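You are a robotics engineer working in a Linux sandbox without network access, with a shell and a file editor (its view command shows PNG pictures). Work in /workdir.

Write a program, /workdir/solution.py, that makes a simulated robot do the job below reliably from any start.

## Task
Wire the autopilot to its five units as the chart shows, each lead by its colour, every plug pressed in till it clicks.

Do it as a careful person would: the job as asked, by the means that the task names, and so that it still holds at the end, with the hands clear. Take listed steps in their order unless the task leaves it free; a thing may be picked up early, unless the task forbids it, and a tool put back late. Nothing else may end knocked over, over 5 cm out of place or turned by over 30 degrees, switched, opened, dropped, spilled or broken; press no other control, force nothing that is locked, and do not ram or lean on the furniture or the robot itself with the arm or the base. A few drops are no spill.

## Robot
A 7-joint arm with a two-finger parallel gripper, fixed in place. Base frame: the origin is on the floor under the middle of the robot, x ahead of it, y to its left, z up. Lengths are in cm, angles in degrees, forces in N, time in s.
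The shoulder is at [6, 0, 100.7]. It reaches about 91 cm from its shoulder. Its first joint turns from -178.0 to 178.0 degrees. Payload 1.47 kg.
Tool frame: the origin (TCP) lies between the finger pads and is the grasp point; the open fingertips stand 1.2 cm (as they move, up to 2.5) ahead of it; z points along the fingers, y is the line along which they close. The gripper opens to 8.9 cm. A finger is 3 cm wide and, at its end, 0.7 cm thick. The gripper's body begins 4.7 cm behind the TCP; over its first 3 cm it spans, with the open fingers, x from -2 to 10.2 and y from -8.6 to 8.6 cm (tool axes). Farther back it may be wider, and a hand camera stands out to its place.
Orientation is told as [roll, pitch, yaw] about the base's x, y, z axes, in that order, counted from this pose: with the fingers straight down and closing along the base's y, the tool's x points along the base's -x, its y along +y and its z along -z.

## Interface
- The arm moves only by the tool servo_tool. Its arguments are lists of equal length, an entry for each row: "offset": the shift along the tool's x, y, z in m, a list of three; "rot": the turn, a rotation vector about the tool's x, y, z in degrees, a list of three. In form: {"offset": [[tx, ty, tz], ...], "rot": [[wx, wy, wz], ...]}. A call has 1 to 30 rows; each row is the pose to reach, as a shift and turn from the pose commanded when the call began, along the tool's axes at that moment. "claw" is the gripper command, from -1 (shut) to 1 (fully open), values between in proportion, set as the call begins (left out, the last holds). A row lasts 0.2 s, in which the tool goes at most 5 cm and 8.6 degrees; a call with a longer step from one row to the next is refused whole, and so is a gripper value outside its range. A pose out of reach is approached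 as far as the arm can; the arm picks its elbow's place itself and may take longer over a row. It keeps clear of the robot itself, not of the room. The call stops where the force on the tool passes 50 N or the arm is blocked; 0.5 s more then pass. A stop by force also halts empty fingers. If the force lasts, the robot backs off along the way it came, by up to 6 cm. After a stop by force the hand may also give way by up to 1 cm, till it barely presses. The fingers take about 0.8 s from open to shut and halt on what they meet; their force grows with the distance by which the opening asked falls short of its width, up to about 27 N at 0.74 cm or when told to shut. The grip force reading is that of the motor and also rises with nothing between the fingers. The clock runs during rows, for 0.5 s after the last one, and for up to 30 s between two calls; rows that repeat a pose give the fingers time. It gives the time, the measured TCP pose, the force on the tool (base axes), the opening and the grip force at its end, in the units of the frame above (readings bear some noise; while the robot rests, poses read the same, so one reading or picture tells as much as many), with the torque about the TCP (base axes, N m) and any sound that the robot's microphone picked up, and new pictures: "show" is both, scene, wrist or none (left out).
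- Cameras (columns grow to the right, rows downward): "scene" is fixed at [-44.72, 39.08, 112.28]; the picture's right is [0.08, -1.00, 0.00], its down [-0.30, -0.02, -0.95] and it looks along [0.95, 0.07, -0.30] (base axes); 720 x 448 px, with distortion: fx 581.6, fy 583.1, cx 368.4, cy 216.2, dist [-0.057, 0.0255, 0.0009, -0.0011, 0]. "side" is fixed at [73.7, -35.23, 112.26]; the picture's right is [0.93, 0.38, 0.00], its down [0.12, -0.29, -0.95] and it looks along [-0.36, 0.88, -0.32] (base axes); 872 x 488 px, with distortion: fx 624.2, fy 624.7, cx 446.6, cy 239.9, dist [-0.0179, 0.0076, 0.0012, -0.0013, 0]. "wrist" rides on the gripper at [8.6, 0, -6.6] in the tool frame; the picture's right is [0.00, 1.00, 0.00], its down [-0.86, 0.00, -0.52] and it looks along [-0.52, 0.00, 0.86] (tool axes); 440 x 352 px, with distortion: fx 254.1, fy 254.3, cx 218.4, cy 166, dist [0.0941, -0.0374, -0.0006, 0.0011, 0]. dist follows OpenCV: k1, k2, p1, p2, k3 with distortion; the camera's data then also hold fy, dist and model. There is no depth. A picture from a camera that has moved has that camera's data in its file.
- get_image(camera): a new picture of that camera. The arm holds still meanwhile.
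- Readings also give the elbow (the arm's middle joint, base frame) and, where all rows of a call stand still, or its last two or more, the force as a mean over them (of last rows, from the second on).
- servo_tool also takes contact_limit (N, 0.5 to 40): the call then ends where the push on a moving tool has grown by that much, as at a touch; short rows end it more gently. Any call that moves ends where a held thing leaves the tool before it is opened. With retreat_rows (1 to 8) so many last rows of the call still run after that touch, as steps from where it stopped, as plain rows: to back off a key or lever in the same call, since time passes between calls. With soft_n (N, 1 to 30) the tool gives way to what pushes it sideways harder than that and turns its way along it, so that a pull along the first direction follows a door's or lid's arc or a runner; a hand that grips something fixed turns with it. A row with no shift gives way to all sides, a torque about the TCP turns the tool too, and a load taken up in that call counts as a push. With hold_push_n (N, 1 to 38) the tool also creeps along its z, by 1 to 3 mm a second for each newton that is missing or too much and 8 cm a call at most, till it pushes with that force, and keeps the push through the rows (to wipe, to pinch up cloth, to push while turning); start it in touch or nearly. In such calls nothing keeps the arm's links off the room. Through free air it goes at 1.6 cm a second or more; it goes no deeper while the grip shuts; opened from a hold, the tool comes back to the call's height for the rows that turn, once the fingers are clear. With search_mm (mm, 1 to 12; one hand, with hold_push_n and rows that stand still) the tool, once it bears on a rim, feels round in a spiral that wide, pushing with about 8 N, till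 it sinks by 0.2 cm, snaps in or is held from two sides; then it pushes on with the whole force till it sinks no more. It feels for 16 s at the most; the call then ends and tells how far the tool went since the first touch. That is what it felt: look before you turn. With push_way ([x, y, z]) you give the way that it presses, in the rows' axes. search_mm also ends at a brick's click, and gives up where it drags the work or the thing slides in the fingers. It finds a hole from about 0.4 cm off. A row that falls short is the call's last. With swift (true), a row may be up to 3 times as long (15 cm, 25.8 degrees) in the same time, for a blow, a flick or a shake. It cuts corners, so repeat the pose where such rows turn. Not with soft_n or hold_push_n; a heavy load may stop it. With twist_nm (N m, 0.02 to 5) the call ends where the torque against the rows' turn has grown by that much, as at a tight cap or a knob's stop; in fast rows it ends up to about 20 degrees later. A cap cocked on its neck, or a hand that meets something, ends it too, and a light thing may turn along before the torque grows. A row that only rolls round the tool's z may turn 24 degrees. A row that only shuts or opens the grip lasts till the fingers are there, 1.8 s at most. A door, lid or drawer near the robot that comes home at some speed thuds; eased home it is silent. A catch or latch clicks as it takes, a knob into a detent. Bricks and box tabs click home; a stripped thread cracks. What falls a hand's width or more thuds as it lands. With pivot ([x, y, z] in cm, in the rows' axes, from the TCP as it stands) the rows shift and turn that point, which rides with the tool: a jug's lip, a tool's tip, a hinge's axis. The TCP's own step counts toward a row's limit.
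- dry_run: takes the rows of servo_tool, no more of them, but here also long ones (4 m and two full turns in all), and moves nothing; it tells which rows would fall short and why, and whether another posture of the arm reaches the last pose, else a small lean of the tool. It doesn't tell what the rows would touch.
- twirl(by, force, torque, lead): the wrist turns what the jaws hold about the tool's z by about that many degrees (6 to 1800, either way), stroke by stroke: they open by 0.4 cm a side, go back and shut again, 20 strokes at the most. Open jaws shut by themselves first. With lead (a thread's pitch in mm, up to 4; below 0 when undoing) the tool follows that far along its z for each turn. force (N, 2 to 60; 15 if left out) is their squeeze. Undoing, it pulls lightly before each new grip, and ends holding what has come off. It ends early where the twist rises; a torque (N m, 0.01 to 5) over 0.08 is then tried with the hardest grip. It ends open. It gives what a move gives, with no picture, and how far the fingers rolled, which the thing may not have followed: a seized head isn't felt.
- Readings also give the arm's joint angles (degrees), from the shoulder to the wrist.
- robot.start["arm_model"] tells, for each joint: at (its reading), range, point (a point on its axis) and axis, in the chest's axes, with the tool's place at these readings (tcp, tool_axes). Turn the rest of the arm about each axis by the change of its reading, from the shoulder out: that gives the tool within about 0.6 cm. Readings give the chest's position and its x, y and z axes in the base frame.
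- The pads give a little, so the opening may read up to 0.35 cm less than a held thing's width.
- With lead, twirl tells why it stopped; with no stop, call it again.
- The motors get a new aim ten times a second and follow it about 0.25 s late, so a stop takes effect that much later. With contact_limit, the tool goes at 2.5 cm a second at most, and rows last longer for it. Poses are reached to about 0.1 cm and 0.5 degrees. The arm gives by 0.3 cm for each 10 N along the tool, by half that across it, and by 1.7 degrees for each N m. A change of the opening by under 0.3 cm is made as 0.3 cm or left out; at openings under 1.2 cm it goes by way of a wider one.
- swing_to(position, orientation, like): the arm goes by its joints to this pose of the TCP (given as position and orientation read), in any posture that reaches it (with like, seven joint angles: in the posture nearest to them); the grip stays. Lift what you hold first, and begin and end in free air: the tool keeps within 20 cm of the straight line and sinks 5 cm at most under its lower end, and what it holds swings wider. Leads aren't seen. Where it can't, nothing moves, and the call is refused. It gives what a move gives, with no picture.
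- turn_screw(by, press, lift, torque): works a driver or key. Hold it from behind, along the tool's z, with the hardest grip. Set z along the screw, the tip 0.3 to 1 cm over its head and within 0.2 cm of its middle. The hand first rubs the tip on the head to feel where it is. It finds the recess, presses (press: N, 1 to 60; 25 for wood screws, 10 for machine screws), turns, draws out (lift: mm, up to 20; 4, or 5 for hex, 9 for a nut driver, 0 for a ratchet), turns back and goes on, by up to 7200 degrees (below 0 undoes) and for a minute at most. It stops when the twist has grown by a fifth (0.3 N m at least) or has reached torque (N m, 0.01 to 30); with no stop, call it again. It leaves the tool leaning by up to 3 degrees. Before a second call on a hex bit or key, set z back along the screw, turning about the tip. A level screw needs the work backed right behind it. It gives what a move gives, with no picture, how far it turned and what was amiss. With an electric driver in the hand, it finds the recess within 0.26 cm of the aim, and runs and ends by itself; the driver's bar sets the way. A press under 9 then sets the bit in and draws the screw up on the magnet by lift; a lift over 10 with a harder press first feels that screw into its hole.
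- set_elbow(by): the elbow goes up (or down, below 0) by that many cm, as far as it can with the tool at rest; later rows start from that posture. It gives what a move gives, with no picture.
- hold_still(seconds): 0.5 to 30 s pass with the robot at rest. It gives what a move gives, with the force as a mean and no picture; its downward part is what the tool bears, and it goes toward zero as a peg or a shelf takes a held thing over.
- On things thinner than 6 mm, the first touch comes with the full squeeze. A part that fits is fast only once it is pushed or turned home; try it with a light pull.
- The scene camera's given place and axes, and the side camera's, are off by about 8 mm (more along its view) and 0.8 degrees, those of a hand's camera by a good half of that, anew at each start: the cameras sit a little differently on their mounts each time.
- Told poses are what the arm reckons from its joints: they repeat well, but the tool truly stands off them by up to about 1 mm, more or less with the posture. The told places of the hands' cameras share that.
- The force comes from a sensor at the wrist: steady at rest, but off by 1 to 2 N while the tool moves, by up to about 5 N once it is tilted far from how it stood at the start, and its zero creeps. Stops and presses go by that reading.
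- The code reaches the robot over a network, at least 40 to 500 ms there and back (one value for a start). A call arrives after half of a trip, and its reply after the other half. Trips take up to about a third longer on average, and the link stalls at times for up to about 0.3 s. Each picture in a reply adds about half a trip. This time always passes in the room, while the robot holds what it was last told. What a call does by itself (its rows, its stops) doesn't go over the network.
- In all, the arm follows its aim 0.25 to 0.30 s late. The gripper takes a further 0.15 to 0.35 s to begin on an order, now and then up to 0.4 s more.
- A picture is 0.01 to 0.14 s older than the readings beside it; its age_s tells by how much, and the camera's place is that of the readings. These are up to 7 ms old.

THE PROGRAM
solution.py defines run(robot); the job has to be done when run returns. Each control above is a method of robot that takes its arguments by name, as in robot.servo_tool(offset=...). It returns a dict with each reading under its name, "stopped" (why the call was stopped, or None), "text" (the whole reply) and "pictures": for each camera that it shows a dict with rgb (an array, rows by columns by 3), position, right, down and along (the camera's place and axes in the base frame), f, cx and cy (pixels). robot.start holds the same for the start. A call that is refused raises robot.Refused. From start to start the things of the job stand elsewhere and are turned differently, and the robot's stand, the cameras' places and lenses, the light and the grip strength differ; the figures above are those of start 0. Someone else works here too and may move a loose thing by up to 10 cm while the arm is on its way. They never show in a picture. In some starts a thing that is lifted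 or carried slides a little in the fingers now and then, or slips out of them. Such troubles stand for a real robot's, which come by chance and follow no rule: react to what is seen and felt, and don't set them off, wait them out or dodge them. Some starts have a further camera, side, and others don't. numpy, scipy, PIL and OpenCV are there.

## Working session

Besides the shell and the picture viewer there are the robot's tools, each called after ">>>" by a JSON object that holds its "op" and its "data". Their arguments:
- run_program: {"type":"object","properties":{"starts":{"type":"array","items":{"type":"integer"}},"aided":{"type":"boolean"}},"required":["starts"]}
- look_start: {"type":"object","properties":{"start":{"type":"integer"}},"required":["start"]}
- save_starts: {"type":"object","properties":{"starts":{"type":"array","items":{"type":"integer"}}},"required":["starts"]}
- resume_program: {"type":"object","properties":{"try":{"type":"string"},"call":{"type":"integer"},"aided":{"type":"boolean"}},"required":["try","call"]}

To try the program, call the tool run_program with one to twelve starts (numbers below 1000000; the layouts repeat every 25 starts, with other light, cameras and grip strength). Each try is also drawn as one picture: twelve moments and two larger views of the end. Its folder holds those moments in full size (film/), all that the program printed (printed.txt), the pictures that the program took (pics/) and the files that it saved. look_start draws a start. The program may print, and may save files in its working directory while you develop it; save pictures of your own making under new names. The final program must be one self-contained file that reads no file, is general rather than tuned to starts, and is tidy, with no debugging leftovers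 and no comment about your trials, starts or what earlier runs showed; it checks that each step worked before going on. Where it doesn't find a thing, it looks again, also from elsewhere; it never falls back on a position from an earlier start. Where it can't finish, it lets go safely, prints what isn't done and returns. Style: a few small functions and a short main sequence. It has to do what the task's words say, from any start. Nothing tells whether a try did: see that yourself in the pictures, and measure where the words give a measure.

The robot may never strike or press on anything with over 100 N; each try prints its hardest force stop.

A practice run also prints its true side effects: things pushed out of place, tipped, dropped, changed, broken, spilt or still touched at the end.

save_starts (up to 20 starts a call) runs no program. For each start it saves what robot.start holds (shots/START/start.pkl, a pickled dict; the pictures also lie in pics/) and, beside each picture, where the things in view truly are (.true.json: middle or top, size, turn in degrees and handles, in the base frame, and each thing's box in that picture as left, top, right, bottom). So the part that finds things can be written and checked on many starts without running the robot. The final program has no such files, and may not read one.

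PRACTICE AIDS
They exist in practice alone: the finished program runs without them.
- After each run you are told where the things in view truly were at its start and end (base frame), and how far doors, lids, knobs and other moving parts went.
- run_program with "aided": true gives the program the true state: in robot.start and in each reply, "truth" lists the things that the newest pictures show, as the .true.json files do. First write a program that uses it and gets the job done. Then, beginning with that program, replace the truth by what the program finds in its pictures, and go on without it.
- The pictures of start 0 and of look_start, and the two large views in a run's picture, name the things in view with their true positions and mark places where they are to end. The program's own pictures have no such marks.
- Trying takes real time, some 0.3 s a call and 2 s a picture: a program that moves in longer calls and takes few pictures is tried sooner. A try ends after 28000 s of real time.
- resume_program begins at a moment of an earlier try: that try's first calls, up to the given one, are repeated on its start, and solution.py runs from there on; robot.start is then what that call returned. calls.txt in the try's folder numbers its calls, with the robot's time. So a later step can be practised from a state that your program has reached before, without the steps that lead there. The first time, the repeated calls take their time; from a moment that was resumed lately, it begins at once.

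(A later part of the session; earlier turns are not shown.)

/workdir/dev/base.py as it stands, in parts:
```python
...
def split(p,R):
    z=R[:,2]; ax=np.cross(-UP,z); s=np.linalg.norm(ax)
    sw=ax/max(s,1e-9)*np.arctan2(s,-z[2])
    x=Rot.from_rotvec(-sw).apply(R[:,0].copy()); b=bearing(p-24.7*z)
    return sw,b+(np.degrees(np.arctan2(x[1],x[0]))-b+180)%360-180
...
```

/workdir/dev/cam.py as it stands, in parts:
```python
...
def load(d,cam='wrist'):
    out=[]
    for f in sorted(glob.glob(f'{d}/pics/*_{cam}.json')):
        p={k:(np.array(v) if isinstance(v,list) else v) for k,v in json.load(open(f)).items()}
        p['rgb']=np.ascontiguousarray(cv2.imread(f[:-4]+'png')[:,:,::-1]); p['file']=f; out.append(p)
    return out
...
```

>>> {"op": "run_program", "data": {"starts": [400,401,402,403,404,405,406,407,408,409,410,411], "aided": false}}

```text
start 400: the program ran to its end; ended at 5500 s after 2627 calls; force stops 1, the hardest at 50 N; side effects: none; picture: runs/059_start400/film.png
truly, at the start (base frame, cm): red lead middle [13.0, 65.5, 73.3]; red plug middle [18.3, 58.3, 73.6], turned -130.0 degrees; red plug middle [21.1, 61.6, 73.6], turned -130.0 degrees; blue lead middle [20.2, 69.3, 73.3]; blue plug middle [26.1, 62.6, 73.6], turned -124.0 degrees; blue plug middle [28.6, 66.2, 73.6], turned -124.0 degrees; yellow lead middle [23.9, 76.6, 73.3]; yellow plug middle [31.8, 72.0, 73.6], turned -106.0 degrees; yellow plug middle [33.0, 76.2, 73.6], turned -106.0 degrees; green lead middle [73.1, 28.7, 73.3]; green plug middle [65.1, 33.1, 73.6], turned 47.0 degrees; green plug middle [68.0, 36.4, 73.6], turned 47.0 degrees; white lead middle [65.2, 20.8, 73.3]; white plug middle [56.6, 24.0, 73.6], turned 56.0 degrees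; white plug middle [59.1, 27.7, 73.6], turned 56.0 degrees
truly, at the end (base frame, cm): red lead middle [35.4, 51.9, 81.5]; red plug middle [37.3, 46.2, 77.1], turned 80.0 degrees; red plug middle [29.0, 53.1, 76.8], turned 83.0 degrees; blue lead middle [37.9, 54.8, 78.0]; blue plug middle [34.7, 58.8, 76.7], turned 136.0 degrees; blue plug middle [40.6, 49.4, 77.1], turned 135.0 degrees; yellow lead middle [49.0, 49.5, 79.2]; yellow plug middle [43.6, 46.4, 76.9], turned -45.0 degrees; yellow plug middle [48.0, 50.8, 76.9], turned 135.0 degrees; green lead middle [52.2, 42.6, 79.3]; green plug middle [55.9, 37.6, 76.8], turned 163.0 degrees; green plug middle [46.6, 43.5, 76.8], turned 54.0 degrees; white lead middle [48.7, 38.7, 81.0]; white plug middle [43.4, 40.2, 76.8], turned 128.0 degrees; white plug middle [50.3, 31.9, 76.4], turned 164.0 degrees; wiring chart middle [64.9, 59.4, 87.5], turned -40.0 degrees
RADIO: the plug is not where it was seen
RADIO: the plug is not where it was seen
RADIO: the plug is not where it was seen
RADIO: the plug is not where it was seen
RADIO: the plug is not where it was seen
RADIO: the plug is not where it was seen
GPS: the plug did not click
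RADIO: the plug is not where it was seen
RADIO: the plug is not where it was seen
RADIO: the plug did not click
All five leads are wired.

start 401: the program ran to its end; ended at 2275 s after 1027 calls; force stops 0; side effects: none; picture: runs/059_start401/film.png
truly, at the start (base frame, cm): red lead middle [4.5, 57.8, 73.3]; red plug middle [10.7, 51.2, 73.6], turned -123.0 degrees; red plug middle [13.1, 54.9, 73.6], turned -123.0 degrees; blue lead middle [14.9, 62.9, 73.3]; blue plug middle [19.6, 55.2, 73.6], turned -134.0 degrees; blue plug middle [22.7, 58.4, 73.6], turned -134.0 degrees; yellow lead middle [18.9, 70.5, 73.3]; yellow plug middle [23.5, 62.5, 73.6], turned -136.0 degrees; yellow plug middle [26.7, 65.6, 73.6], turned -136.0 degrees; green lead middle [66.5, 18.0, 73.3]; green plug middle [58.1, 21.8, 73.6], turned 52.0 degrees; green plug middle [60.8, 25.3, 73.6], turned 52.0 degrees; white lead middle [59.8, 11.8, 73.3]; white plug middle [51.1, 14.7, 73.6], turned 58.0 degrees; white plug middle [53.4, 18.5, 73.6], turned 58.0 degrees
truly, at the end (base frame, cm): red lead middle [27.6, 45.1, 81.7]; red plug middle [30.3, 39.1, 77.0], turned 129.0 degrees; red plug middle [21.9, 46.0, 76.9], turned 145.0 degrees; blue lead middle [34.0, 48.2, 81.2]; blue plug middle [33.6, 42.4, 77.0], turned 135.0 degrees; blue plug middle [27.6, 51.7, 76.7], turned 135.0 degrees; yellow lead middle [37.0, 45.6, 80.8]; yellow plug middle [41.0, 43.7, 76.9], turned -44.0 degrees; yellow plug middle [36.5, 39.4, 76.9], turned -46.0 degrees; green lead middle [45.7, 36.2, 81.9]; green plug middle [39.5, 36.4, 76.8], turned -145.0 degrees; green plug middle [48.9, 30.5, 76.8], turned 166.0 degrees; white lead middle [39.9, 30.7, 78.1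]; white plug middle [36.3, 33.1, 76.8], turned -159.0 degrees; white plug middle [43.2, 24.8, 76.4], turned -165.0 degrees; wiring chart middle [50.7, 58.9, 87.5], turned -39.0 degrees
RADIO: the plug did not click
PWR: the plug did not click
PWR: the plug did not click
PWR: the plug did not click
All five leads are wired.

start 402: the program ran to its end; ended at 1406 s after 700 calls; force stops 0; side effects: none; picture: runs/059_start402/film.png
truly, at the start (base frame, cm): red lead middle [5.8, 50.9, 73.3]; red plug middle [10.1, 43.0, 73.6], turned -138.0 degrees; red plug middle [13.4, 45.9, 73.6], turned -138.0 degrees; blue lead middle [14.5, 56.6, 73.3]; blue plug middle [19.1, 48.8, 73.6], turned -135.0 degrees; blue plug middle [22.2, 52.0, 73.6], turned -135.0 degrees; yellow lead middle [20.0, 68.4, 73.3]; yellow plug middle [24.1, 60.2, 73.6], turned -139.0 degrees; yellow plug middle [27.5, 63.1, 73.6], turned -139.0 degrees; green lead middle [67.1, 14.0, 73.3]; green plug middle [60.1, 20.1, 73.6], turned 35.0 degrees; green plug middle [63.7, 22.6, 73.6], turned 35.0 degrees; white lead middle [65.0, 5.6, 73.3]; white plug middle [56.3, 8.5, 73.6], turned 58.0 degrees; white plug middle [58.6, 12.3, 73.6], turned 58.0 degrees; wiring chart middle [52.6, 50.9, 87.5], turned -50.0 degrees
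truly, at the end (base frame, cm): red lead middle [28.9, 37.0, 80.6]; red plug middle [30.3, 32.0, 77.0], turned 173.0 degrees; red plug middle [22.0, 39.0, 76.8], turned 78.0 degrees; blue lead middle [32.6, 40.0, 83.9]; blue plug middle [27.6, 44.6, 76.7], turned -45.0 degrees; blue plug middle [33.6, 35.3, 77.0], turned 135.0 degrees; yellow lead middle [38.3, 38.6, 82.6]; yellow plug middle [36.6, 32.3, 76.9], turned 136.0 degrees; yellow plug middle [40.9, 36.7, 76.9], turned 135.0 degrees; green lead middle [45.7, 29.2, 81.7]; green plug middle [39.5, 29.3, 76.8], turned -113.0 degrees; green plug middle [48.9, 23.4, 76.8], turned 164.0 degrees; white lead middle [39.7, 24.5, 79.1]; white plug middle [36.3, 26.1, 76.8], turned -159.0 degrees; white plug middle [43.2, 17.7, 76.4], turned -158.0 degrees; wiring chart middle [52.6, 50.9, 87.5], turned -50.0 degrees
All five leads are wired.

start 403: the program ran to its end; ended at 1395 s after 668 calls; force stops 0; side effects: none; picture: runs/059_start403/film.png
truly, at the start (base frame, cm): red lead middle [5.0, 53.4, 73.3]; red plug middle [10.0, 45.9, 73.6], turned -132.0 degrees; red plug middle [12.9, 49.2, 73.6], turned -132.0 degrees; blue lead middle [15.1, 55.9, 73.3]; blue plug middle [19.5, 48.0, 73.6], turned -137.0 degrees; blue plug middle [22.6, 51.0, 73.6], turned -138.0 degrees; yellow lead middle [17.2, 63.0, 73.3]; yellow plug middle [23.9, 56.8, 73.6], turned -120.0 degrees; yellow plug middle [25.8, 60.0, 73.6], turned -121.0 degrees; green lead middle [66.0, 15.6, 73.3]; green plug middle [57.4, 19.0, 73.6], turned 55.0 degrees; green plug middle [60.0, 22.6, 73.6], turned 55.0 degrees; white lead middle [61.5, 10.1, 73.3]; white plug middle [52.3, 11.0, 73.6], turned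 71.0 degrees; white plug middle [53.7, 15.2, 73.6], turned 71.0 degrees; wiring chart middle [54.4, 47.0, 87.5], turned -46.0 degrees
truly, at the end (base frame, cm): red lead middle [28.6, 37.2, 81.2]; red plug middle [30.3, 32.0, 77.0], turned 170.0 degrees; red plug middle [22.0, 39.0, 76.8], turned 73.0 degrees; blue lead middle [33.5, 41.3, 82.3]; blue plug middle [33.6, 35.3, 77.1], turned 135.0 degrees; blue plug middle [27.7, 44.6, 76.7], turned 135.0 degrees; yellow lead middle [42.4, 35.0, 83.1]; yellow plug middle [40.9, 36.7, 76.9], turned 135.0 degrees; yellow plug middle [36.5, 32.3, 76.9], turned 135.0 degrees; green lead middle [45.7, 29.2, 81.6]; green plug middle [39.5, 29.3, 76.8], turned -113.0 degrees; green plug middle [48.9, 23.4, 76.8], turned 168.0 degrees; white lead middle [41.0, 23.7, 79.4]; white plug middle [43.2, 17.8, 76.4], turned -178.0 degrees; white plug middle [36.3, 26.1, 76.8], turned 24.0 degrees; wiring chart middle [54.4, 47.0, 87.5], turned -46.0 degrees
All five leads are wired.

start 404: the program ran to its end; ended at 2167 s after 1030 calls; force stops 0; side effects: none; picture: runs/059_start404/film.png
truly, at the start (base frame, cm): red lead middle [14.3, 49.3, 73.3]; red plug middle [19.4, 41.9, 73.6], turned -132.0 degrees; red plug middle [22.3, 45.2, 73.6], turned -132.0 degrees; blue lead middle [19.1, 58.6, 73.3]; blue plug middle [23.3, 50.7, 73.6], turned -138.0 degrees; blue plug middle [26.6, 53.6, 73.6], turned -138.0 degrees; yellow lead middle [31.8, 66.9, 73.3]; yellow plug middle [34.2, 58.0, 73.6], turned -151.0 degrees; yellow plug middle [38.0, 60.2, 73.6], turned -151.0 degrees; green lead middle [73.9, 16.2, 73.3]; green plug middle [64.7, 16.8, 73.6], turned 73.0 degrees; green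 plug middle [66.0, 21.0, 73.6], turned 73.0 degrees; white lead middle [65.4, 7.1, 73.3]; white plug middle [56.8, 10.4, 73.6], turned 55.0 degrees; white plug middle [59.3, 14.1, 73.6], turned 55.0 degrees; wiring chart middle [64.1, 39.0, 87.5], turned -48.0 degrees
truly, at the end (base frame, cm): red lead middle [34.8, 33.8, 79.2]; red plug middle [37.4, 32.0, 77.1], turned -5.0 degrees; red plug middle [29.0, 39.0, 76.8], turned 84.0 degrees; blue lead middle [40.2, 41.5, 82.8]; blue plug middle [40.7, 35.3, 77.0], turned 135.0 degrees; blue plug middle [34.7, 44.6, 76.7], turned 136.0 degrees; yellow lead middle [49.8, 35.1, 82.9]; yellow plug middle [48.0, 36.7, 76.9], turned 135.0 degrees; yellow plug middle [43.7, 32.3, 76.9], turned 135.0 degrees; green lead middle [53.4, 26.6, 78.3]; green plug middle [46.6, 29.4, 76.8], turned 48.0 degrees; green plug middle [55.9, 23.4, 77.1], turned 1.0 degrees; white lead middle [48.1, 24.7, 79.7]; white plug middle [43.3, 26.1, 76.8], turned -175.0 degrees; white plug middle [50.3, 17.8, 76.4], turned 179.0 degrees; wiring chart middle [64.1, 39.0, 87.5], turned -48.0 degrees
RADIO: the plug did not click
HEIGHT: the arm was stopped: the held thing left the tool; the commanded pose is now the measured one
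HEIGHT: something is in the way of the fingers
HEIGHT: something is in the way of the fingers
HEIGHT: the plug did not click
PWR: the arm was stopped: the held thing left the tool; the commanded pose is now the measured one
All five leads are wired.

start 405: the program ran to its end; ended at 1818 s after 874 calls; force stops 0; side effects: none; picture: runs/059_start405/film.png
truly, at the start (base frame, cm): red lead middle [7.5, 42.0, 73.3]; red plug middle [11.9, 34.2, 73.6], turned -137.0 degrees; red plug middle [15.1, 37.2, 73.6], turned -137.0 degrees; blue lead middle [9.3, 53.1, 73.3]; blue plug middle [13.1, 45.0, 73.6], turned -140.0 degrees; blue plug middle [16.5, 47.8, 73.6], turned -140.0 degrees; yellow lead middle [18.5, 51.7, 73.3]; yellow plug middle [18.8, 42.4, 73.6], turned -150.0 degrees; yellow plug middle [22.6, 44.5, 73.6], turned -150.0 degrees; green lead middle [68.6, 12.9, 73.3]; green plug middle [59.5, 14.1, 73.6], turned 69.0 degrees; green plug middle [61.1, 18.2, 73.6], turned 69.0 degrees; white lead middle [60.7, 0.4, 73.3]; white plug middle [52.5, 4.7, 73.6], turned 49.0 degrees; white plug middle [55.5, 8.0, 73.6], turned 49.0 degrees; wiring chart middle [54.9, 40.4, 87.5], turned -46.0 degrees
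truly, at the end (base frame, cm): red lead middle [24.3, 25.5, 80.1]; red plug middle [30.3, 24.9, 77.0], turned 169.0 degrees; red plug middle [22.0, 31.9, 76.8], turned 59.0 degrees; blue lead middle [31.5, 30.5, 79.2]; blue plug middle [33.6, 28.2, 77.1], turned -45.0 degrees; blue plug middle [27.7, 37.5, 76.7], turned 135.0 degrees; yellow lead middle [38.2, 25.8, 78.5]; yellow plug middle [40.9, 29.6, 76.9], turned 135.0 degrees; yellow plug middle [36.6, 25.2, 77.0], turned -44.0 degrees; green lead middle [44.9, 21.4, 79.5]; green plug middle [48.8, 16.3, 76.8], turned -161.0 degrees; green plug middle [39.5, 22.3, 76.8], turned 68.0 degrees; white lead middle [43.1, 16.3, 81.1]; white plug middle [36.3, 19.0, 76.8], turned -173.0 degrees; white plug middle [43.2, 10.7, 76.4], turned 152.0 degrees; wiring chart middle [54.9, 40.4, 87.5], turned -46.0 degrees
RADIO: the plug is out of reach
RADIO: the plug is out of reach
All five leads are wired.

start 406: the program ran to its end; ended at 1271 s after 695 calls; force stops 0; side effects: none; picture: runs/059_start406/film.png
truly, at the start (base frame, cm): red lead middle [12.0, 57.9, 73.3]; red plug middle [17.0, 50.4, 73.6], turned -133.0 degrees; red plug middle [19.9, 53.6, 73.6], turned -133.0 degrees; blue lead middle [20.6, 64.3, 73.3]; blue plug middle [25.2, 56.5, 73.6], turned -135.0 degrees; blue plug middle [28.3, 59.6, 73.6], turned -135.0 degrees; yellow lead middle [29.5, 74.4, 73.3]; yellow plug middle [31.4, 65.4, 73.6], turned -154.0 degrees; yellow plug middle [35.3, 67.3, 73.6], turned -154.0 degrees; green lead middle [74.1, 18.7, 73.3]; green plug middle [66.8, 24.2, 73.6], turned 39.0 degrees; green plug middle [70.2, 27.0, 73.6], turned 39.0 degrees; white lead middle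 [63.6, 10.0, 73.3]; white plug middle [55.1, 13.3, 73.6], turned 55.0 degrees; white plug middle [57.5, 16.9, 73.6], turned 55.0 degrees; wiring chart middle [55.6, 63.4, 87.5], turned -49.0 degrees
truly, at the end (base frame, cm): red lead middle [35.7, 44.7, 81.6]; red plug middle [37.4, 39.1, 77.0], turned 172.0 degrees; red plug middle [29.1, 46.0, 76.8], turned 89.0 degrees; blue lead middle [40.0, 48.7, 82.9]; blue plug middle [40.7, 42.4, 77.0], turned 135.0 degrees; blue plug middle [34.7, 51.7, 76.7], turned 135.0 degrees; yellow lead middle [45.2, 45.3, 83.5]; yellow plug middle [43.6, 39.4, 76.9], turned 134.0 degrees; yellow plug middle [48.0, 43.7, 76.9], turned 135.0 degrees; green lead middle [50.8, 35.8, 80.2]; green plug middle [55.9, 30.5, 76.8], turned 163.0 degrees; green plug middle [46.6, 36.4, 76.8], turned -37.0 degrees; white lead middle [49.0, 31.5, 81.1]; white plug middle [43.3, 33.2, 76.8], turned 173.0 degrees; white plug middle [50.3, 24.8, 76.4], turned 163.0 degrees; wiring chart middle [55.6, 63.4, 87.5], turned -49.0 degrees
All five leads are wired.

start 407: the program ran to its end; ended at 1413 s after 694 calls; force stops 0; side effects: none; picture: runs/059_start407/film.png
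truly, at the start (base frame, cm): red lead middle [16.3, 44.9, 73.3]; red plug middle [22.5, 38.4, 73.6], turned -123.0 degrees; red plug middle [24.9, 42.1, 73.6], turned -123.0 degrees; blue lead middle [20.3, 56.1, 73.3]; blue plug middle [26.8, 49.9, 73.6], turned -119.0 degrees; blue plug middle [28.9, 53.7, 73.6], turned -119.0 degrees; yellow lead middle [33.6, 64.1, 73.3]; yellow plug middle [35.3, 55.0, 73.6], turned -155.0 degrees; yellow plug middle [39.3, 56.9, 73.6], turned -155.0 degrees; green lead middle [73.2, 3.1, 73.3]; green plug middle [66.4, 9.2, 73.6], turned 35.0 degrees; green plug middle [70.0, 11.7, 73.6], turned 35.0 degrees; white lead middle [64.7, -1.0, 73.3]; white plug middle [57.0, 4.0, 73.6], turned 43.0 degrees; white plug middle [60.2, 7.0, 73.6], turned 43.0 degrees
truly, at the end (base frame, cm): red lead middle [39.1, 34.0, 82.1]; red plug middle [40.9, 28.5, 77.0], turned 158.0 degrees; red plug middle [32.6, 35.4, 76.8], turned 72.0 degrees; blue lead middle [42.8, 35.8, 83.9]; blue plug middle [38.3, 41.1, 76.7], turned -44.0 degrees; blue plug middle [44.2, 31.7, 77.1], turned 135.0 degrees; yellow lead middle [48.6, 34.4, 83.9]; yellow plug middle [47.2, 28.8, 76.9], turned 136.0 degrees; yellow plug middle [51.5, 33.2, 76.9], turned 135.0 degrees; green lead middle [56.4, 25.5, 82.0]; green plug middle [50.1, 25.8, 76.8], turned -130.0 degrees; green plug middle [59.5, 19.9, 76.8], turned 166.0 degrees; white lead middle [52.6, 20.8, 81.3]; white plug middle [46.9, 22.6, 76.8], turned -173.0 degrees; white plug middle [53.8, 14.2, 76.4], turned 151.0 degrees; wiring chart middle [64.2, 41.4, 87.5], turned -57.0 degrees
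All five leads are wired.

start 408: the program ran to its end; ended at 1364 s after 713 calls; force stops 0; side effects: none; picture: runs/059_start408/film.png
truly, at the start (base frame, cm): red lead middle [12.7, 57.2, 73.3]; red plug middle [14.9, 48.5, 73.6], turned -153.0 degrees; red plug middle [18.8, 50.5, 73.6], turned -153.0 degrees; blue lead middle [16.3, 61.7, 73.3]; blue plug middle [21.0, 54.0, 73.6], turned -134.0 degrees; blue plug middle [24.0, 57.2, 73.6], turned -134.0 degrees; yellow lead middle [25.5, 71.1, 73.3]; yellow plug middle [29.1, 62.7, 73.6], turned -143.0 degrees; yellow plug middle [32.6, 65.4, 73.6], turned -143.0 degrees; green lead middle [65.4, 12.5, 73.3]; green plug middle [59.4, 19.6, 73.6], turned 26.0 degrees; green plug middle [63.4, 21.5, 73.6], turned 26.0 degrees; white lead middle [64.6, 7.8, 73.4]; white plug middle [55.6, 10.7, 73.6], turned 60.0 degrees; white plug middle [58.3, 14.4, 73.6], turned 58.0 degrees
truly, at the end (base frame, cm): red lead middle [32.6, 39.1, 81.9]; red plug middle [33.9, 35.5, 77.0], turned 175.0 degrees; red plug middle [25.5, 42.5, 76.8], turned 59.0 degrees; blue lead middle [36.9, 45.1, 82.6]; blue plug middle [37.1, 38.8, 77.0], turned 135.0 degrees; blue plug middle [31.2, 48.1, 76.7], turned 134.0 degrees; yellow lead middle [41.1, 42.3, 81.1]; yellow plug middle [40.1, 35.8, 76.9], turned 135.0 degrees; yellow plug middle [44.5, 40.2, 76.9], turned 135.0 degrees; green lead middle [49.1, 32.8, 81.7]; green plug middle [43.1, 32.9, 76.8], turned -150.0 degrees; green plug middle [52.4, 26.9, 76.8], turned -161.0 degrees; white lead middle [44.8, 28.2, 80.0]; white plug middle [39.8, 29.6, 76.8], turned -157.0 degrees; white plug middle [46.7, 21.3, 76.4], turned 165.0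 degrees; wiring chart middle [55.5, 49.7, 87.5], turned -48.0 degrees
All five leads are wired.

start 409: the program ran to its end; ended at 1491 s after 799 calls; force stops 0; side effects: none; picture: runs/059_start409/film.png
truly, at the start (base frame, cm): red lead middle [9.2, 58.7, 73.3]; red plug middle [13.1, 50.6, 73.6], turned -141.0 degrees; red plug middle [16.5, 53.4, 73.6], turned -141.0 degrees; blue lead middle [17.0, 60.0, 73.3]; blue plug middle [22.2, 52.6, 73.6], turned -130.0 degrees; blue plug middle [25.1, 56.0, 73.6], turned -130.0 degrees; yellow lead middle [22.8, 66.4, 73.3]; yellow plug middle [27.5, 58.5, 73.6], turned -135.0 degrees; yellow plug middle [30.6, 61.6, 73.6], turned -135.0 degrees; green lead middle [65.0, 13.2, 73.3]; green plug middle [57.2, 18.1, 73.6], turned 44.0 degrees; green plug middle [60.3, 21.2, 73.6], turned 44.0 degrees; white lead middle [56.0, 5.3, 73.3]; white plug middle [50.4, 12.6, 73.6], turned 24.0 degrees; white plug middle [54.4, 14.4, 73.6], turned 24.0 degrees
truly, at the end (base frame, cm): red lead middle [32.6, 40.4, 80.6]; red plug middle [33.9, 35.5, 77.0], turned 174.0 degrees; red plug middle [25.5, 42.5, 76.8], turned 90.0 degrees; blue lead middle [36.6, 45.0, 82.9]; blue plug middle [37.1, 38.8, 77.1], turned 135.0 degrees; blue plug middle [31.2, 48.1, 76.7], turned 134.0 degrees; yellow lead middle [45.5, 37.8, 80.1]; yellow plug middle [44.5, 40.2, 76.9], turned 135.0 degrees; yellow plug middle [40.1, 35.8, 76.9], turned -44.0 degrees; green lead middle [49.3, 32.7, 82.0]; green plug middle [43.1, 32.9, 76.8], turned -145.0 degrees; green plug middle [52.4, 26.9, 76.8], turned 167.0 degrees; white lead middle [43.8, 27.6, 78.3]; white plug middle [39.8, 29.6, 76.8], turned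 -157.0 degrees; white plug middle [46.7, 21.3, 76.4], turned -165.0 degrees; wiring chart middle [51.9, 55.3, 87.5], turned -43.0 degrees
RADIO: the plug did not click
PWR: the arm was stopped: the held thing left the tool; the commanded pose is now the measured one
All five leads are wired.

start 410: the program ran to its end; ended at 1503 s after 751 calls; force stops 0; side effects: none; picture: runs/059_start410/film.png
truly, at the start (base frame, cm): red lead middle [8.2, 49.1, 73.3]; red plug middle [13.4, 41.7, 73.6], turned -131.0 degrees; red plug middle [16.3, 45.0, 73.6], turned -131.0 degrees; blue lead middle [13.7, 54.5, 73.3]; blue plug middle [19.7, 47.8, 73.6], turned -123.0 degrees; blue plug middle [22.1, 51.5, 73.6], turned -123.0 degrees; yellow lead middle [35.3, 64.3, 73.3]; yellow plug middle [36.1, 55.1, 73.6], turned -161.0 degrees; yellow plug middle [40.3, 56.5, 73.6], turned -161.0 degrees; green lead middle [60.5, 7.0, 73.6]; green plug middle [56.2, 15.2, 73.6], turned 15.0 degrees; green plug middle [60.5, 16.1, 73.6], turned 14.0 degrees; white lead middle [58.3, 6.7, 73.3]; white plug middle [49.2, 6.2, 73.6], turned 77.0 degrees; white plug middle [49.9, 10.8, 73.6], turned 78.0 degrees
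truly, at the end (base frame, cm): red lead middle [28.5, 37.3, 81.2]; red plug middle [30.3, 32.0, 77.0], turned 169.0 degrees; red plug middle [22.0, 39.0, 76.8], turned 73.0 degrees; blue lead middle [33.9, 41.1, 80.7]; blue plug middle [33.5, 35.2, 77.1], turned 135.0 degrees; blue plug middle [27.6, 44.6, 76.6], turned 134.0 degrees; yellow lead middle [41.7, 34.3, 79.6]; yellow plug middle [40.9, 36.7, 76.8], turned 135.0 degrees; yellow plug middle [36.6, 32.3, 76.9], turned -45.0 degrees; green lead middle [45.7, 29.1, 81.6]; green plug middle [39.5, 29.3, 76.8], turned -119.0 degrees; green plug middle [48.8, 23.4, 76.8], turned -165.0 degrees; white lead middle [41.0, 23.7, 79.3]; white plug middle [43.2, 17.8, 76.4], turned 175.0 degrees; white plug middle [36.3, 26.1, 76.8], turned 23.0 degrees; wiring chart middle [60.6, 37.8, 87.5], turned -52.0 degrees
BUZZER: the arm was stopped: the held thing left the tool; the commanded pose is now the measured one
BUZZER: the plug is not where it was seen
All five leads are wired.

start 411: the program ran to its end; ended at 1656 s after 896 calls; force stops 0; side effects: none; picture: runs/059_start411/film.png
truly, at the start (base frame, cm): red lead middle [14.0, 55.8, 73.3]; red plug middle [20.4, 49.4, 73.6], turned -121.0 degrees; red plug middle [22.7, 53.2, 73.6], turned -121.0 degrees; blue lead middle [21.6, 64.1, 73.3]; blue plug middle [26.0, 56.2, 73.6], turned -136.0 degrees; blue plug middle [29.2, 59.2, 73.6], turned -136.0 degrees; yellow lead middle [28.4, 63.5, 73.3]; yellow plug middle [34.9, 56.7, 73.6], turned -107.0 degrees; yellow plug middle [36.2, 60.9, 73.6], turned -107.0 degrees; green lead middle [77.3, 19.5, 73.3]; green plug middle [72.8, 27.6, 73.6], turned 15.0 degrees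; green plug middle [77.1, 28.7, 73.6], turned 15.0 degrees; white lead middle [63.2, 6.1, 73.3]; white plug middle [58.6, 14.1, 73.6], turned 17.0 degrees; white plug middle [62.8, 15.3, 73.6], turned 17.0 degrees
truly, at the end (base frame, cm): red lead middle [39.3, 40.6, 80.9]; red plug middle [40.9, 35.5, 77.0], turned 170.0 degrees; red plug middle [32.6, 42.5, 76.8], turned 61.0 degrees; blue lead middle [44.3, 44.4, 83.1]; blue plug middle [44.2, 38.8, 77.0], turned 135.0 degrees; blue plug middle [38.3, 48.1, 76.7], turned 135.0 degrees; yellow lead middle [49.5, 38.1, 79.8]; yellow plug middle [47.2, 35.8, 76.9], turned -45.0 degrees; yellow plug middle [51.5, 40.2, 76.9], turned -46.0 degrees; green lead middle [57.0, 32.2, 82.2]; green plug middle [59.5, 26.9, 76.8], turned -164.0 degrees; green plug middle [50.1, 32.9, 76.8], turned 97.0 degrees; white lead middle [52.5, 27.9, 81.1]; white plug middle [46.9, 29.6, 76.8], turned 173.0 degrees; white plug middle [53.8, 21.3, 76.4], turned 178.0 degrees; wiring chart middle [59.1, 57.4, 87.5], turned -51.0 degrees
RADIO: the plug did not click
RADIO: the plug did not click
RADIO: something is in the way of the fingers
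All five leads are wired.
```

View /workdir/runs/059_start404/film.png

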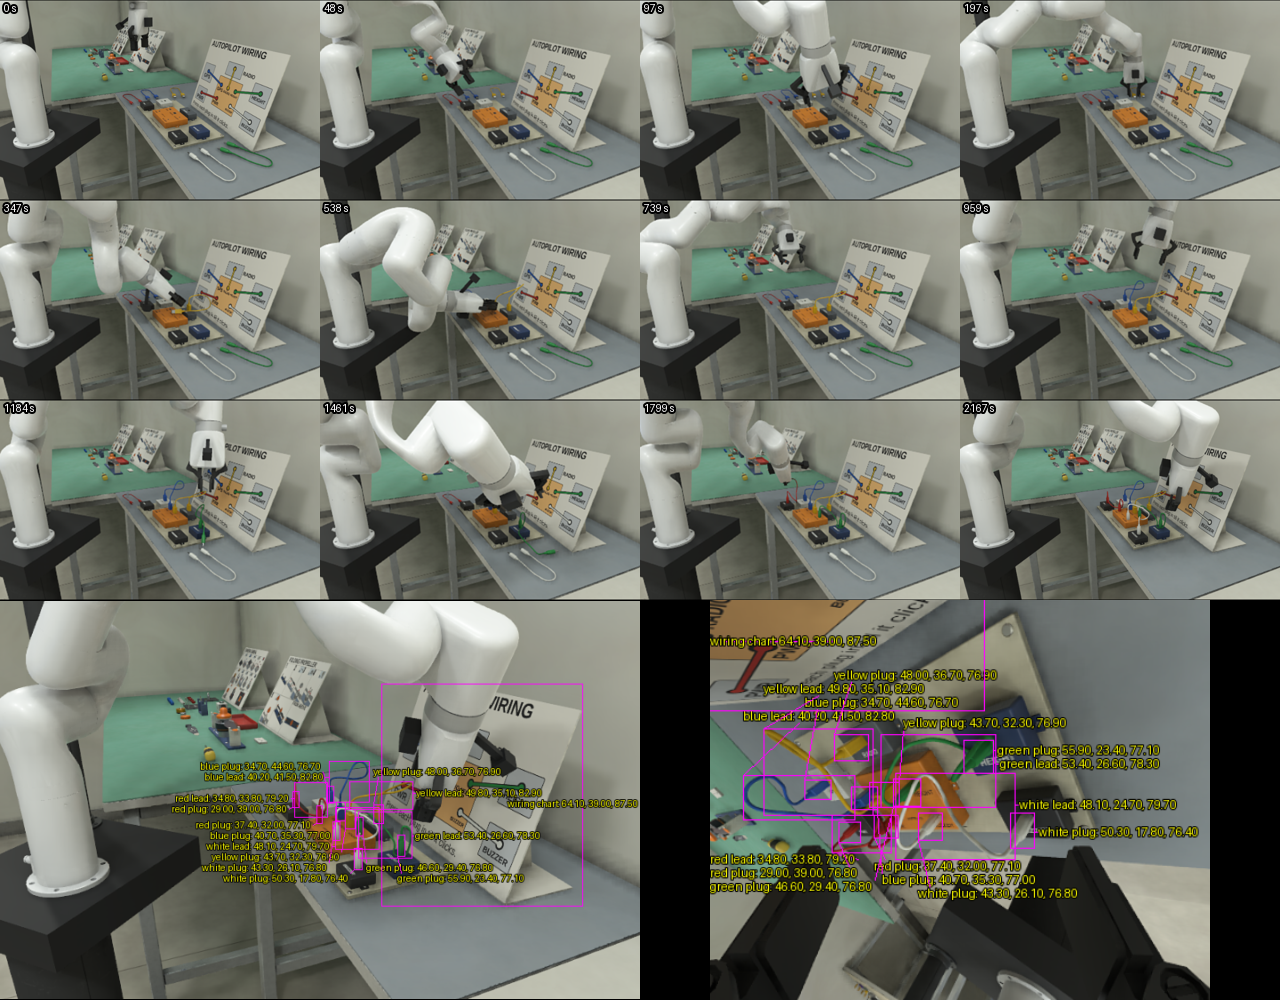

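```bash
cd /workdir && ls runs/059_start404 runs/059_start404/film; ls runs/059_start404/pics | tail -30; head -5 runs/059_start404/calls.txt | cut -c1-300; grep -n -i -E "snap|pop|thud|stopped|left the" runs/059_start404/calls.txt | cut -c1-260 | head -60
```

```text
runs/059_start404:
calls.txt
film
film.png
pics
printed.txt
solution.py

runs/059_start404/film:
00_0s.png
01_48s.png
02_97s.png
03_197s.png
04_347s.png
05_538s.png
06_739s.png
07_959s.png
08_1184s.png
09_1461s.png
10_1799s.png
11_2167s.png
882_wrist.json
882_wrist.png
885_wrist.json
885_wrist.png
889_wrist.json
889_wrist.png
892_wrist.json
892_wrist.png
898_wrist.json
898_wrist.png
933_wrist.json
933_wrist.png
937_wrist.json
937_wrist.png
941_wrist.json
941_wrist.png
945_wrist.json
945_wrist.png
952_wrist.json
952_wrist.png
983_wrist.json
983_wrist.png
987_wrist.json
987_wrist.png
990_wrist.json
990_wrist.png
993_wrist.json
993_wrist.png
999_wrist.json
999_wrist.png
1 3.1 s swing_to
2 4.4 s hold_still
3 4.7 s get_image
4 7.1 s swing_to
5 9.4 s swing_to
```

```bash
cd /workdir && cat runs/059_start404/pics/999_wrist.json | head -c 900; echo; ls runs/059_start404/pics | grep png | sort -n | tail -16 | tr '\n' ' '; cat > dev/crop_at.py <<'E'
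import sys,json,glob,numpy as np,cv2
run=sys.argv[1]; p=np.array(eval(sys.argv[2])); lo,hi=int(sys.argv[3]),int(sys.argv[4])
fs=sorted(glob.glob(f'/workdir/runs/{run}/pics/*_wrist.png'),key=lambda f:int(f.split('/')[-1].split('_')[0]))
out=[]
for f in fs:
    n=int(f.split('/')[-1].split('_')[0])
    if not lo<=n<=hi: continue
    j=json.load(open(f[:-3]+'json'))
    R=np.array([j['right'],j['down'],j['along']]); q=R@(p-np.array(j['position']))
    if q[2]<3: continue
    u,v=q[0]/q[2]*j['f']+j['cx'],q[1]/q[2]*j['f']+j['cy']
    if not(10<u<430 and 10<v<340): continue
    s=j['f']/q[2]*4.5
    M=np.array([[150/s,0,150-u*150/s],[0,150/s,150-v*150/s]])
    im=cv2.warpAffine(cv2.imread(f),M,(300,300),flags=cv2.INTER_CUBIC)
    cv2.putText(im,f'{n} d{q[2]:.0f}',(4,16),0,.5,(0,255,255),1)
    out.append(im)
out=out[-20:]
while len(out)%5: out.append(np.zeros((300,300,3),np.uint8))
cv2.imwrite('/workdir/dev/v.png',np.vstack([np.hstack(out[i:i+5]) for i in range(0,len(out),5)]))
E
python3 dev/crop_at.py 059_start404 "(55.9,23.4,77)" 975 1100
```

```text
{"position": [59.31, 21.47, 86.18], "right": [0.7316, 0.6817, -0.0], "down": [0.5703, -0.6121, 0.5478], "along": [0.3734, -0.4009, -0.8366], "f": 254.1, "cx": 218.4, "cy": 166.0, "fy": 254.3, "dist": [0.0941, -0.0374, -0.0006, 0.0011, 0], "model": "radial", "age_s": 0.039}
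1036_wrist.png 1040_wrist.png 1044_wrist.png 1048_wrist.png 1052_wrist.png 1056_wrist.png 1059_wrist.png 1062_wrist.png 1066_wrist.png 1071_wrist.png 1076_wrist.png 1080_wrist.png 1083_wrist.png 1089_wrist.png 1092_wrist.png 1096_wrist.png 
```

View /workdir/dev/v.png

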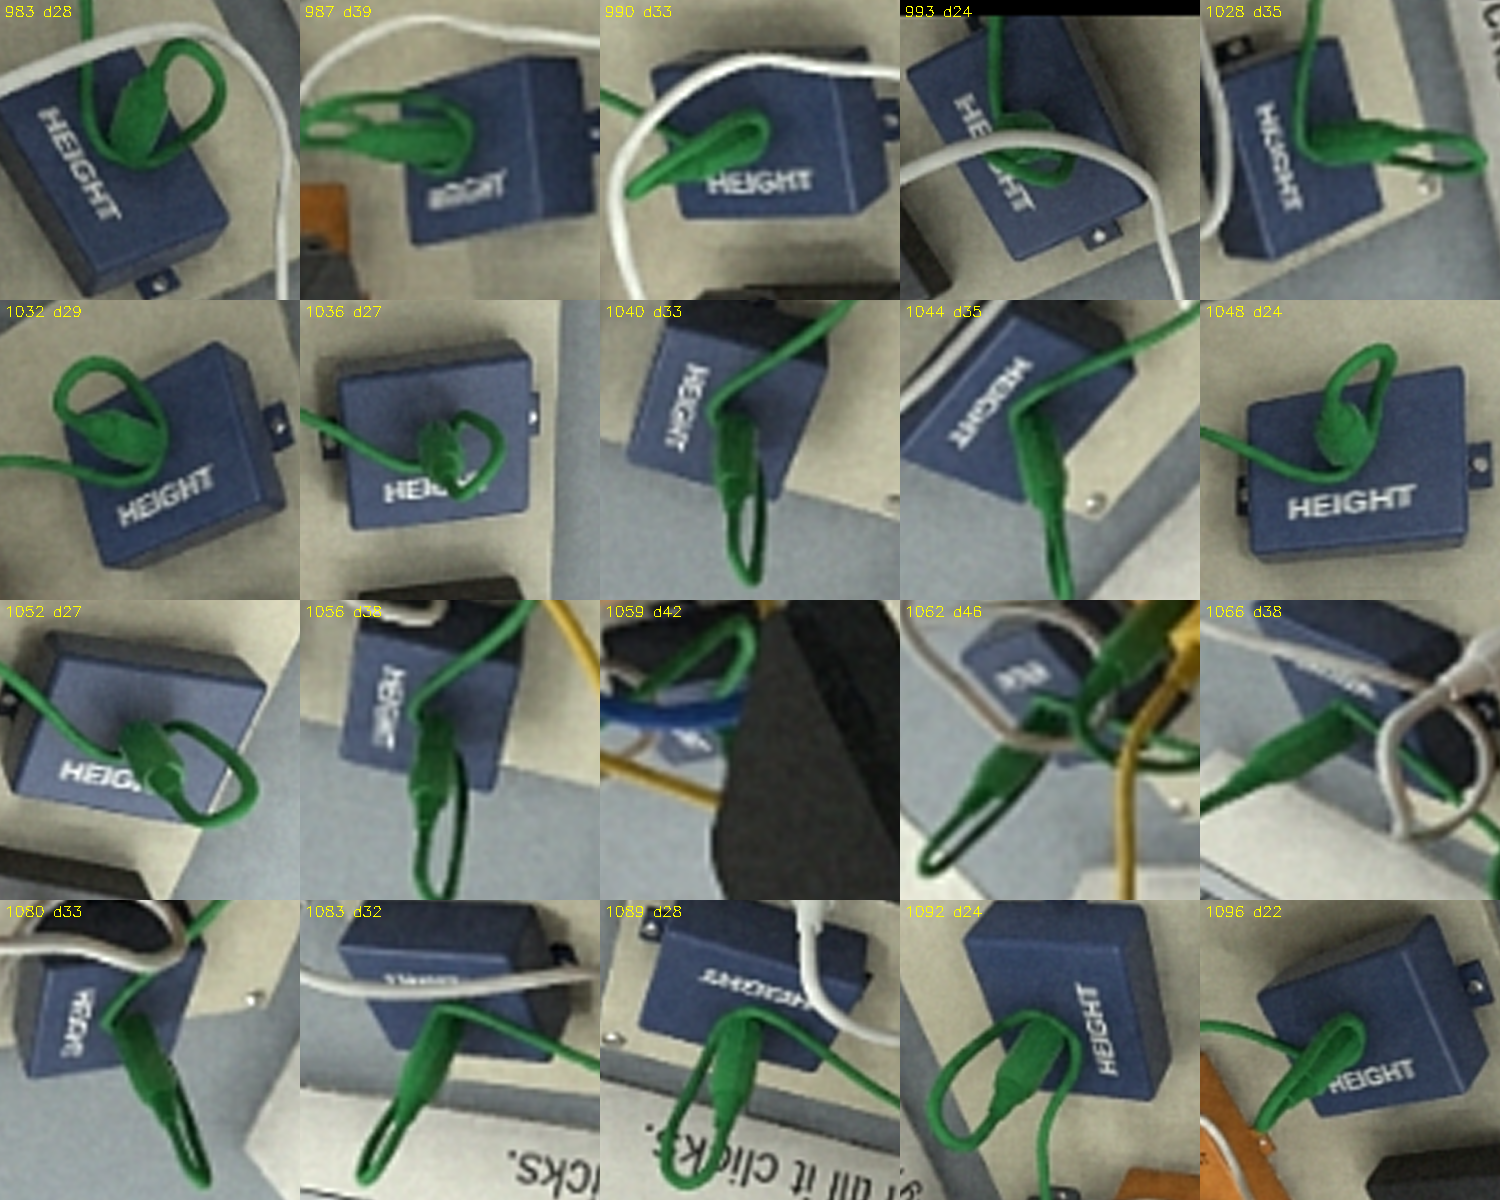

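```bash
cd /workdir && awk '$2>950 && $2<1650' runs/059_start404/calls.txt | awk '{k=substr($4,1,2); if(k==p){c++} else {if(p!="")printf "%s:%s%s ", n,p,(c>1?"x"c:""); p=k; c=1; n=$1"@"int($2)}} END{print n":"p}' | fold -w 220; python3 dev/crop_at.py 059_start404 "(55.9,23.4,77)" 560 830
```

```text
460@959:swx3 463@967:se 464@968:sw 465@970:ho 466@970:ge 467@971:sex3 470@982:swx3 473@991:ho 474@992:swx4 478@998:se 479@1001:ho 480@1002:sex14 494@1040:sw 495@1041:ho 496@1042:ge 497@1044:swx2 499@1048:ho 500@1048:ge 5
01@1050:sw 502@1051:ho 503@1051:ge 504@1053:swx2 506@1057:ho 507@1057:ge 508@1065:sw 509@1068:se 510@1069:sw 511@1071:ho 512@1071:ge 513@1073:sex3 516@1079:swx2 518@1084:sex4 522@1096:sw 523@1097:ho 524@1098:ge 525@1100:
swx2 527@1103:ho 528@1104:ge 529@1105:sw 530@1107:ho 531@1107:ge 532@1109:sw 533@1111:ho 534@1111:ge 535@1119:sw 536@1122:se 537@1123:sw 538@1124:ho 539@1125:ge 540@1126:sex6 546@1146:sw 547@1147:ho 548@1148:ge 549@1150:
swx2 551@1153:ho 552@1154:ge 553@1156:sw 554@1158:ho 555@1158:ge 556@1161:swx2 558@1164:ho 559@1164:ge 560@1173:swx4 564@1183:se 565@1184:sw 566@1186:ho 567@1186:ge 568@1188:sex6 574@1223:swx2 576@1227:se 577@1229:sw 578
@1230:sex5 583@1244:swx3 586@1252:ho 587@1254:swx4 591@1259:se 592@1262:ho 593@1263:sex33 626@1325:sw 627@1330:ho 628@1332:swx4 632@1339:sex5 637@1358:sw 638@1359:ho 639@1359:ge 640@1362:swx2 642@1365:ho 643@1365:ge 644@
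1368:sw 645@1370:ho 646@1370:ge 647@1373:sw 648@1374:ho 649@1374:ge 650@1386:sw 651@1389:se 652@1391:sw 653@1392:ho 654@1392:ge 655@1394:sex3 658@1403:swx3 661@1411:ho 662@1412:swx4 666@1417:se 667@1420:ho 668@1421:sex14
 682@1459:sw 683@1460:ho 684@1460:ge 685@1463:swx2 687@1466:ho 688@1466:ge 689@1468:sw 690@1469:ho 691@1470:ge 692@1472:sw 693@1473:ho 694@1474:ge 695@1483:swx4 699@1492:se 700@1494:sw 701@1495:ho 702@1495:ge 703@1497:se
x3 706@1504:swx5 711@1515:ho 712@1517:swx3 715@1521:se 716@1523:ho 717@1525:sex14 731@1562:sw 732@1563:ho 733@1564:ge 734@1566:swx2 736@1569:ho 737@1569:ge 738@1571:swx4 742@1578:ho 743@1578:ge 744@1581:swx2 746@1584:ho 
747@1585:ge 748@1596:swx2 750@1601:se 751@1602:sw 752@1603:ho 753@1604:ge 754@1605:sex3 757@1614:swx2 759@1618:sex4 763@1630:swx2 765@1633:ho 766@1634:ge 767@1636:sw 768@1638:ho 769@1638:ge 770@1640:swx3 773@1644:ho 774@
1645:ge 775@1647:sw
```

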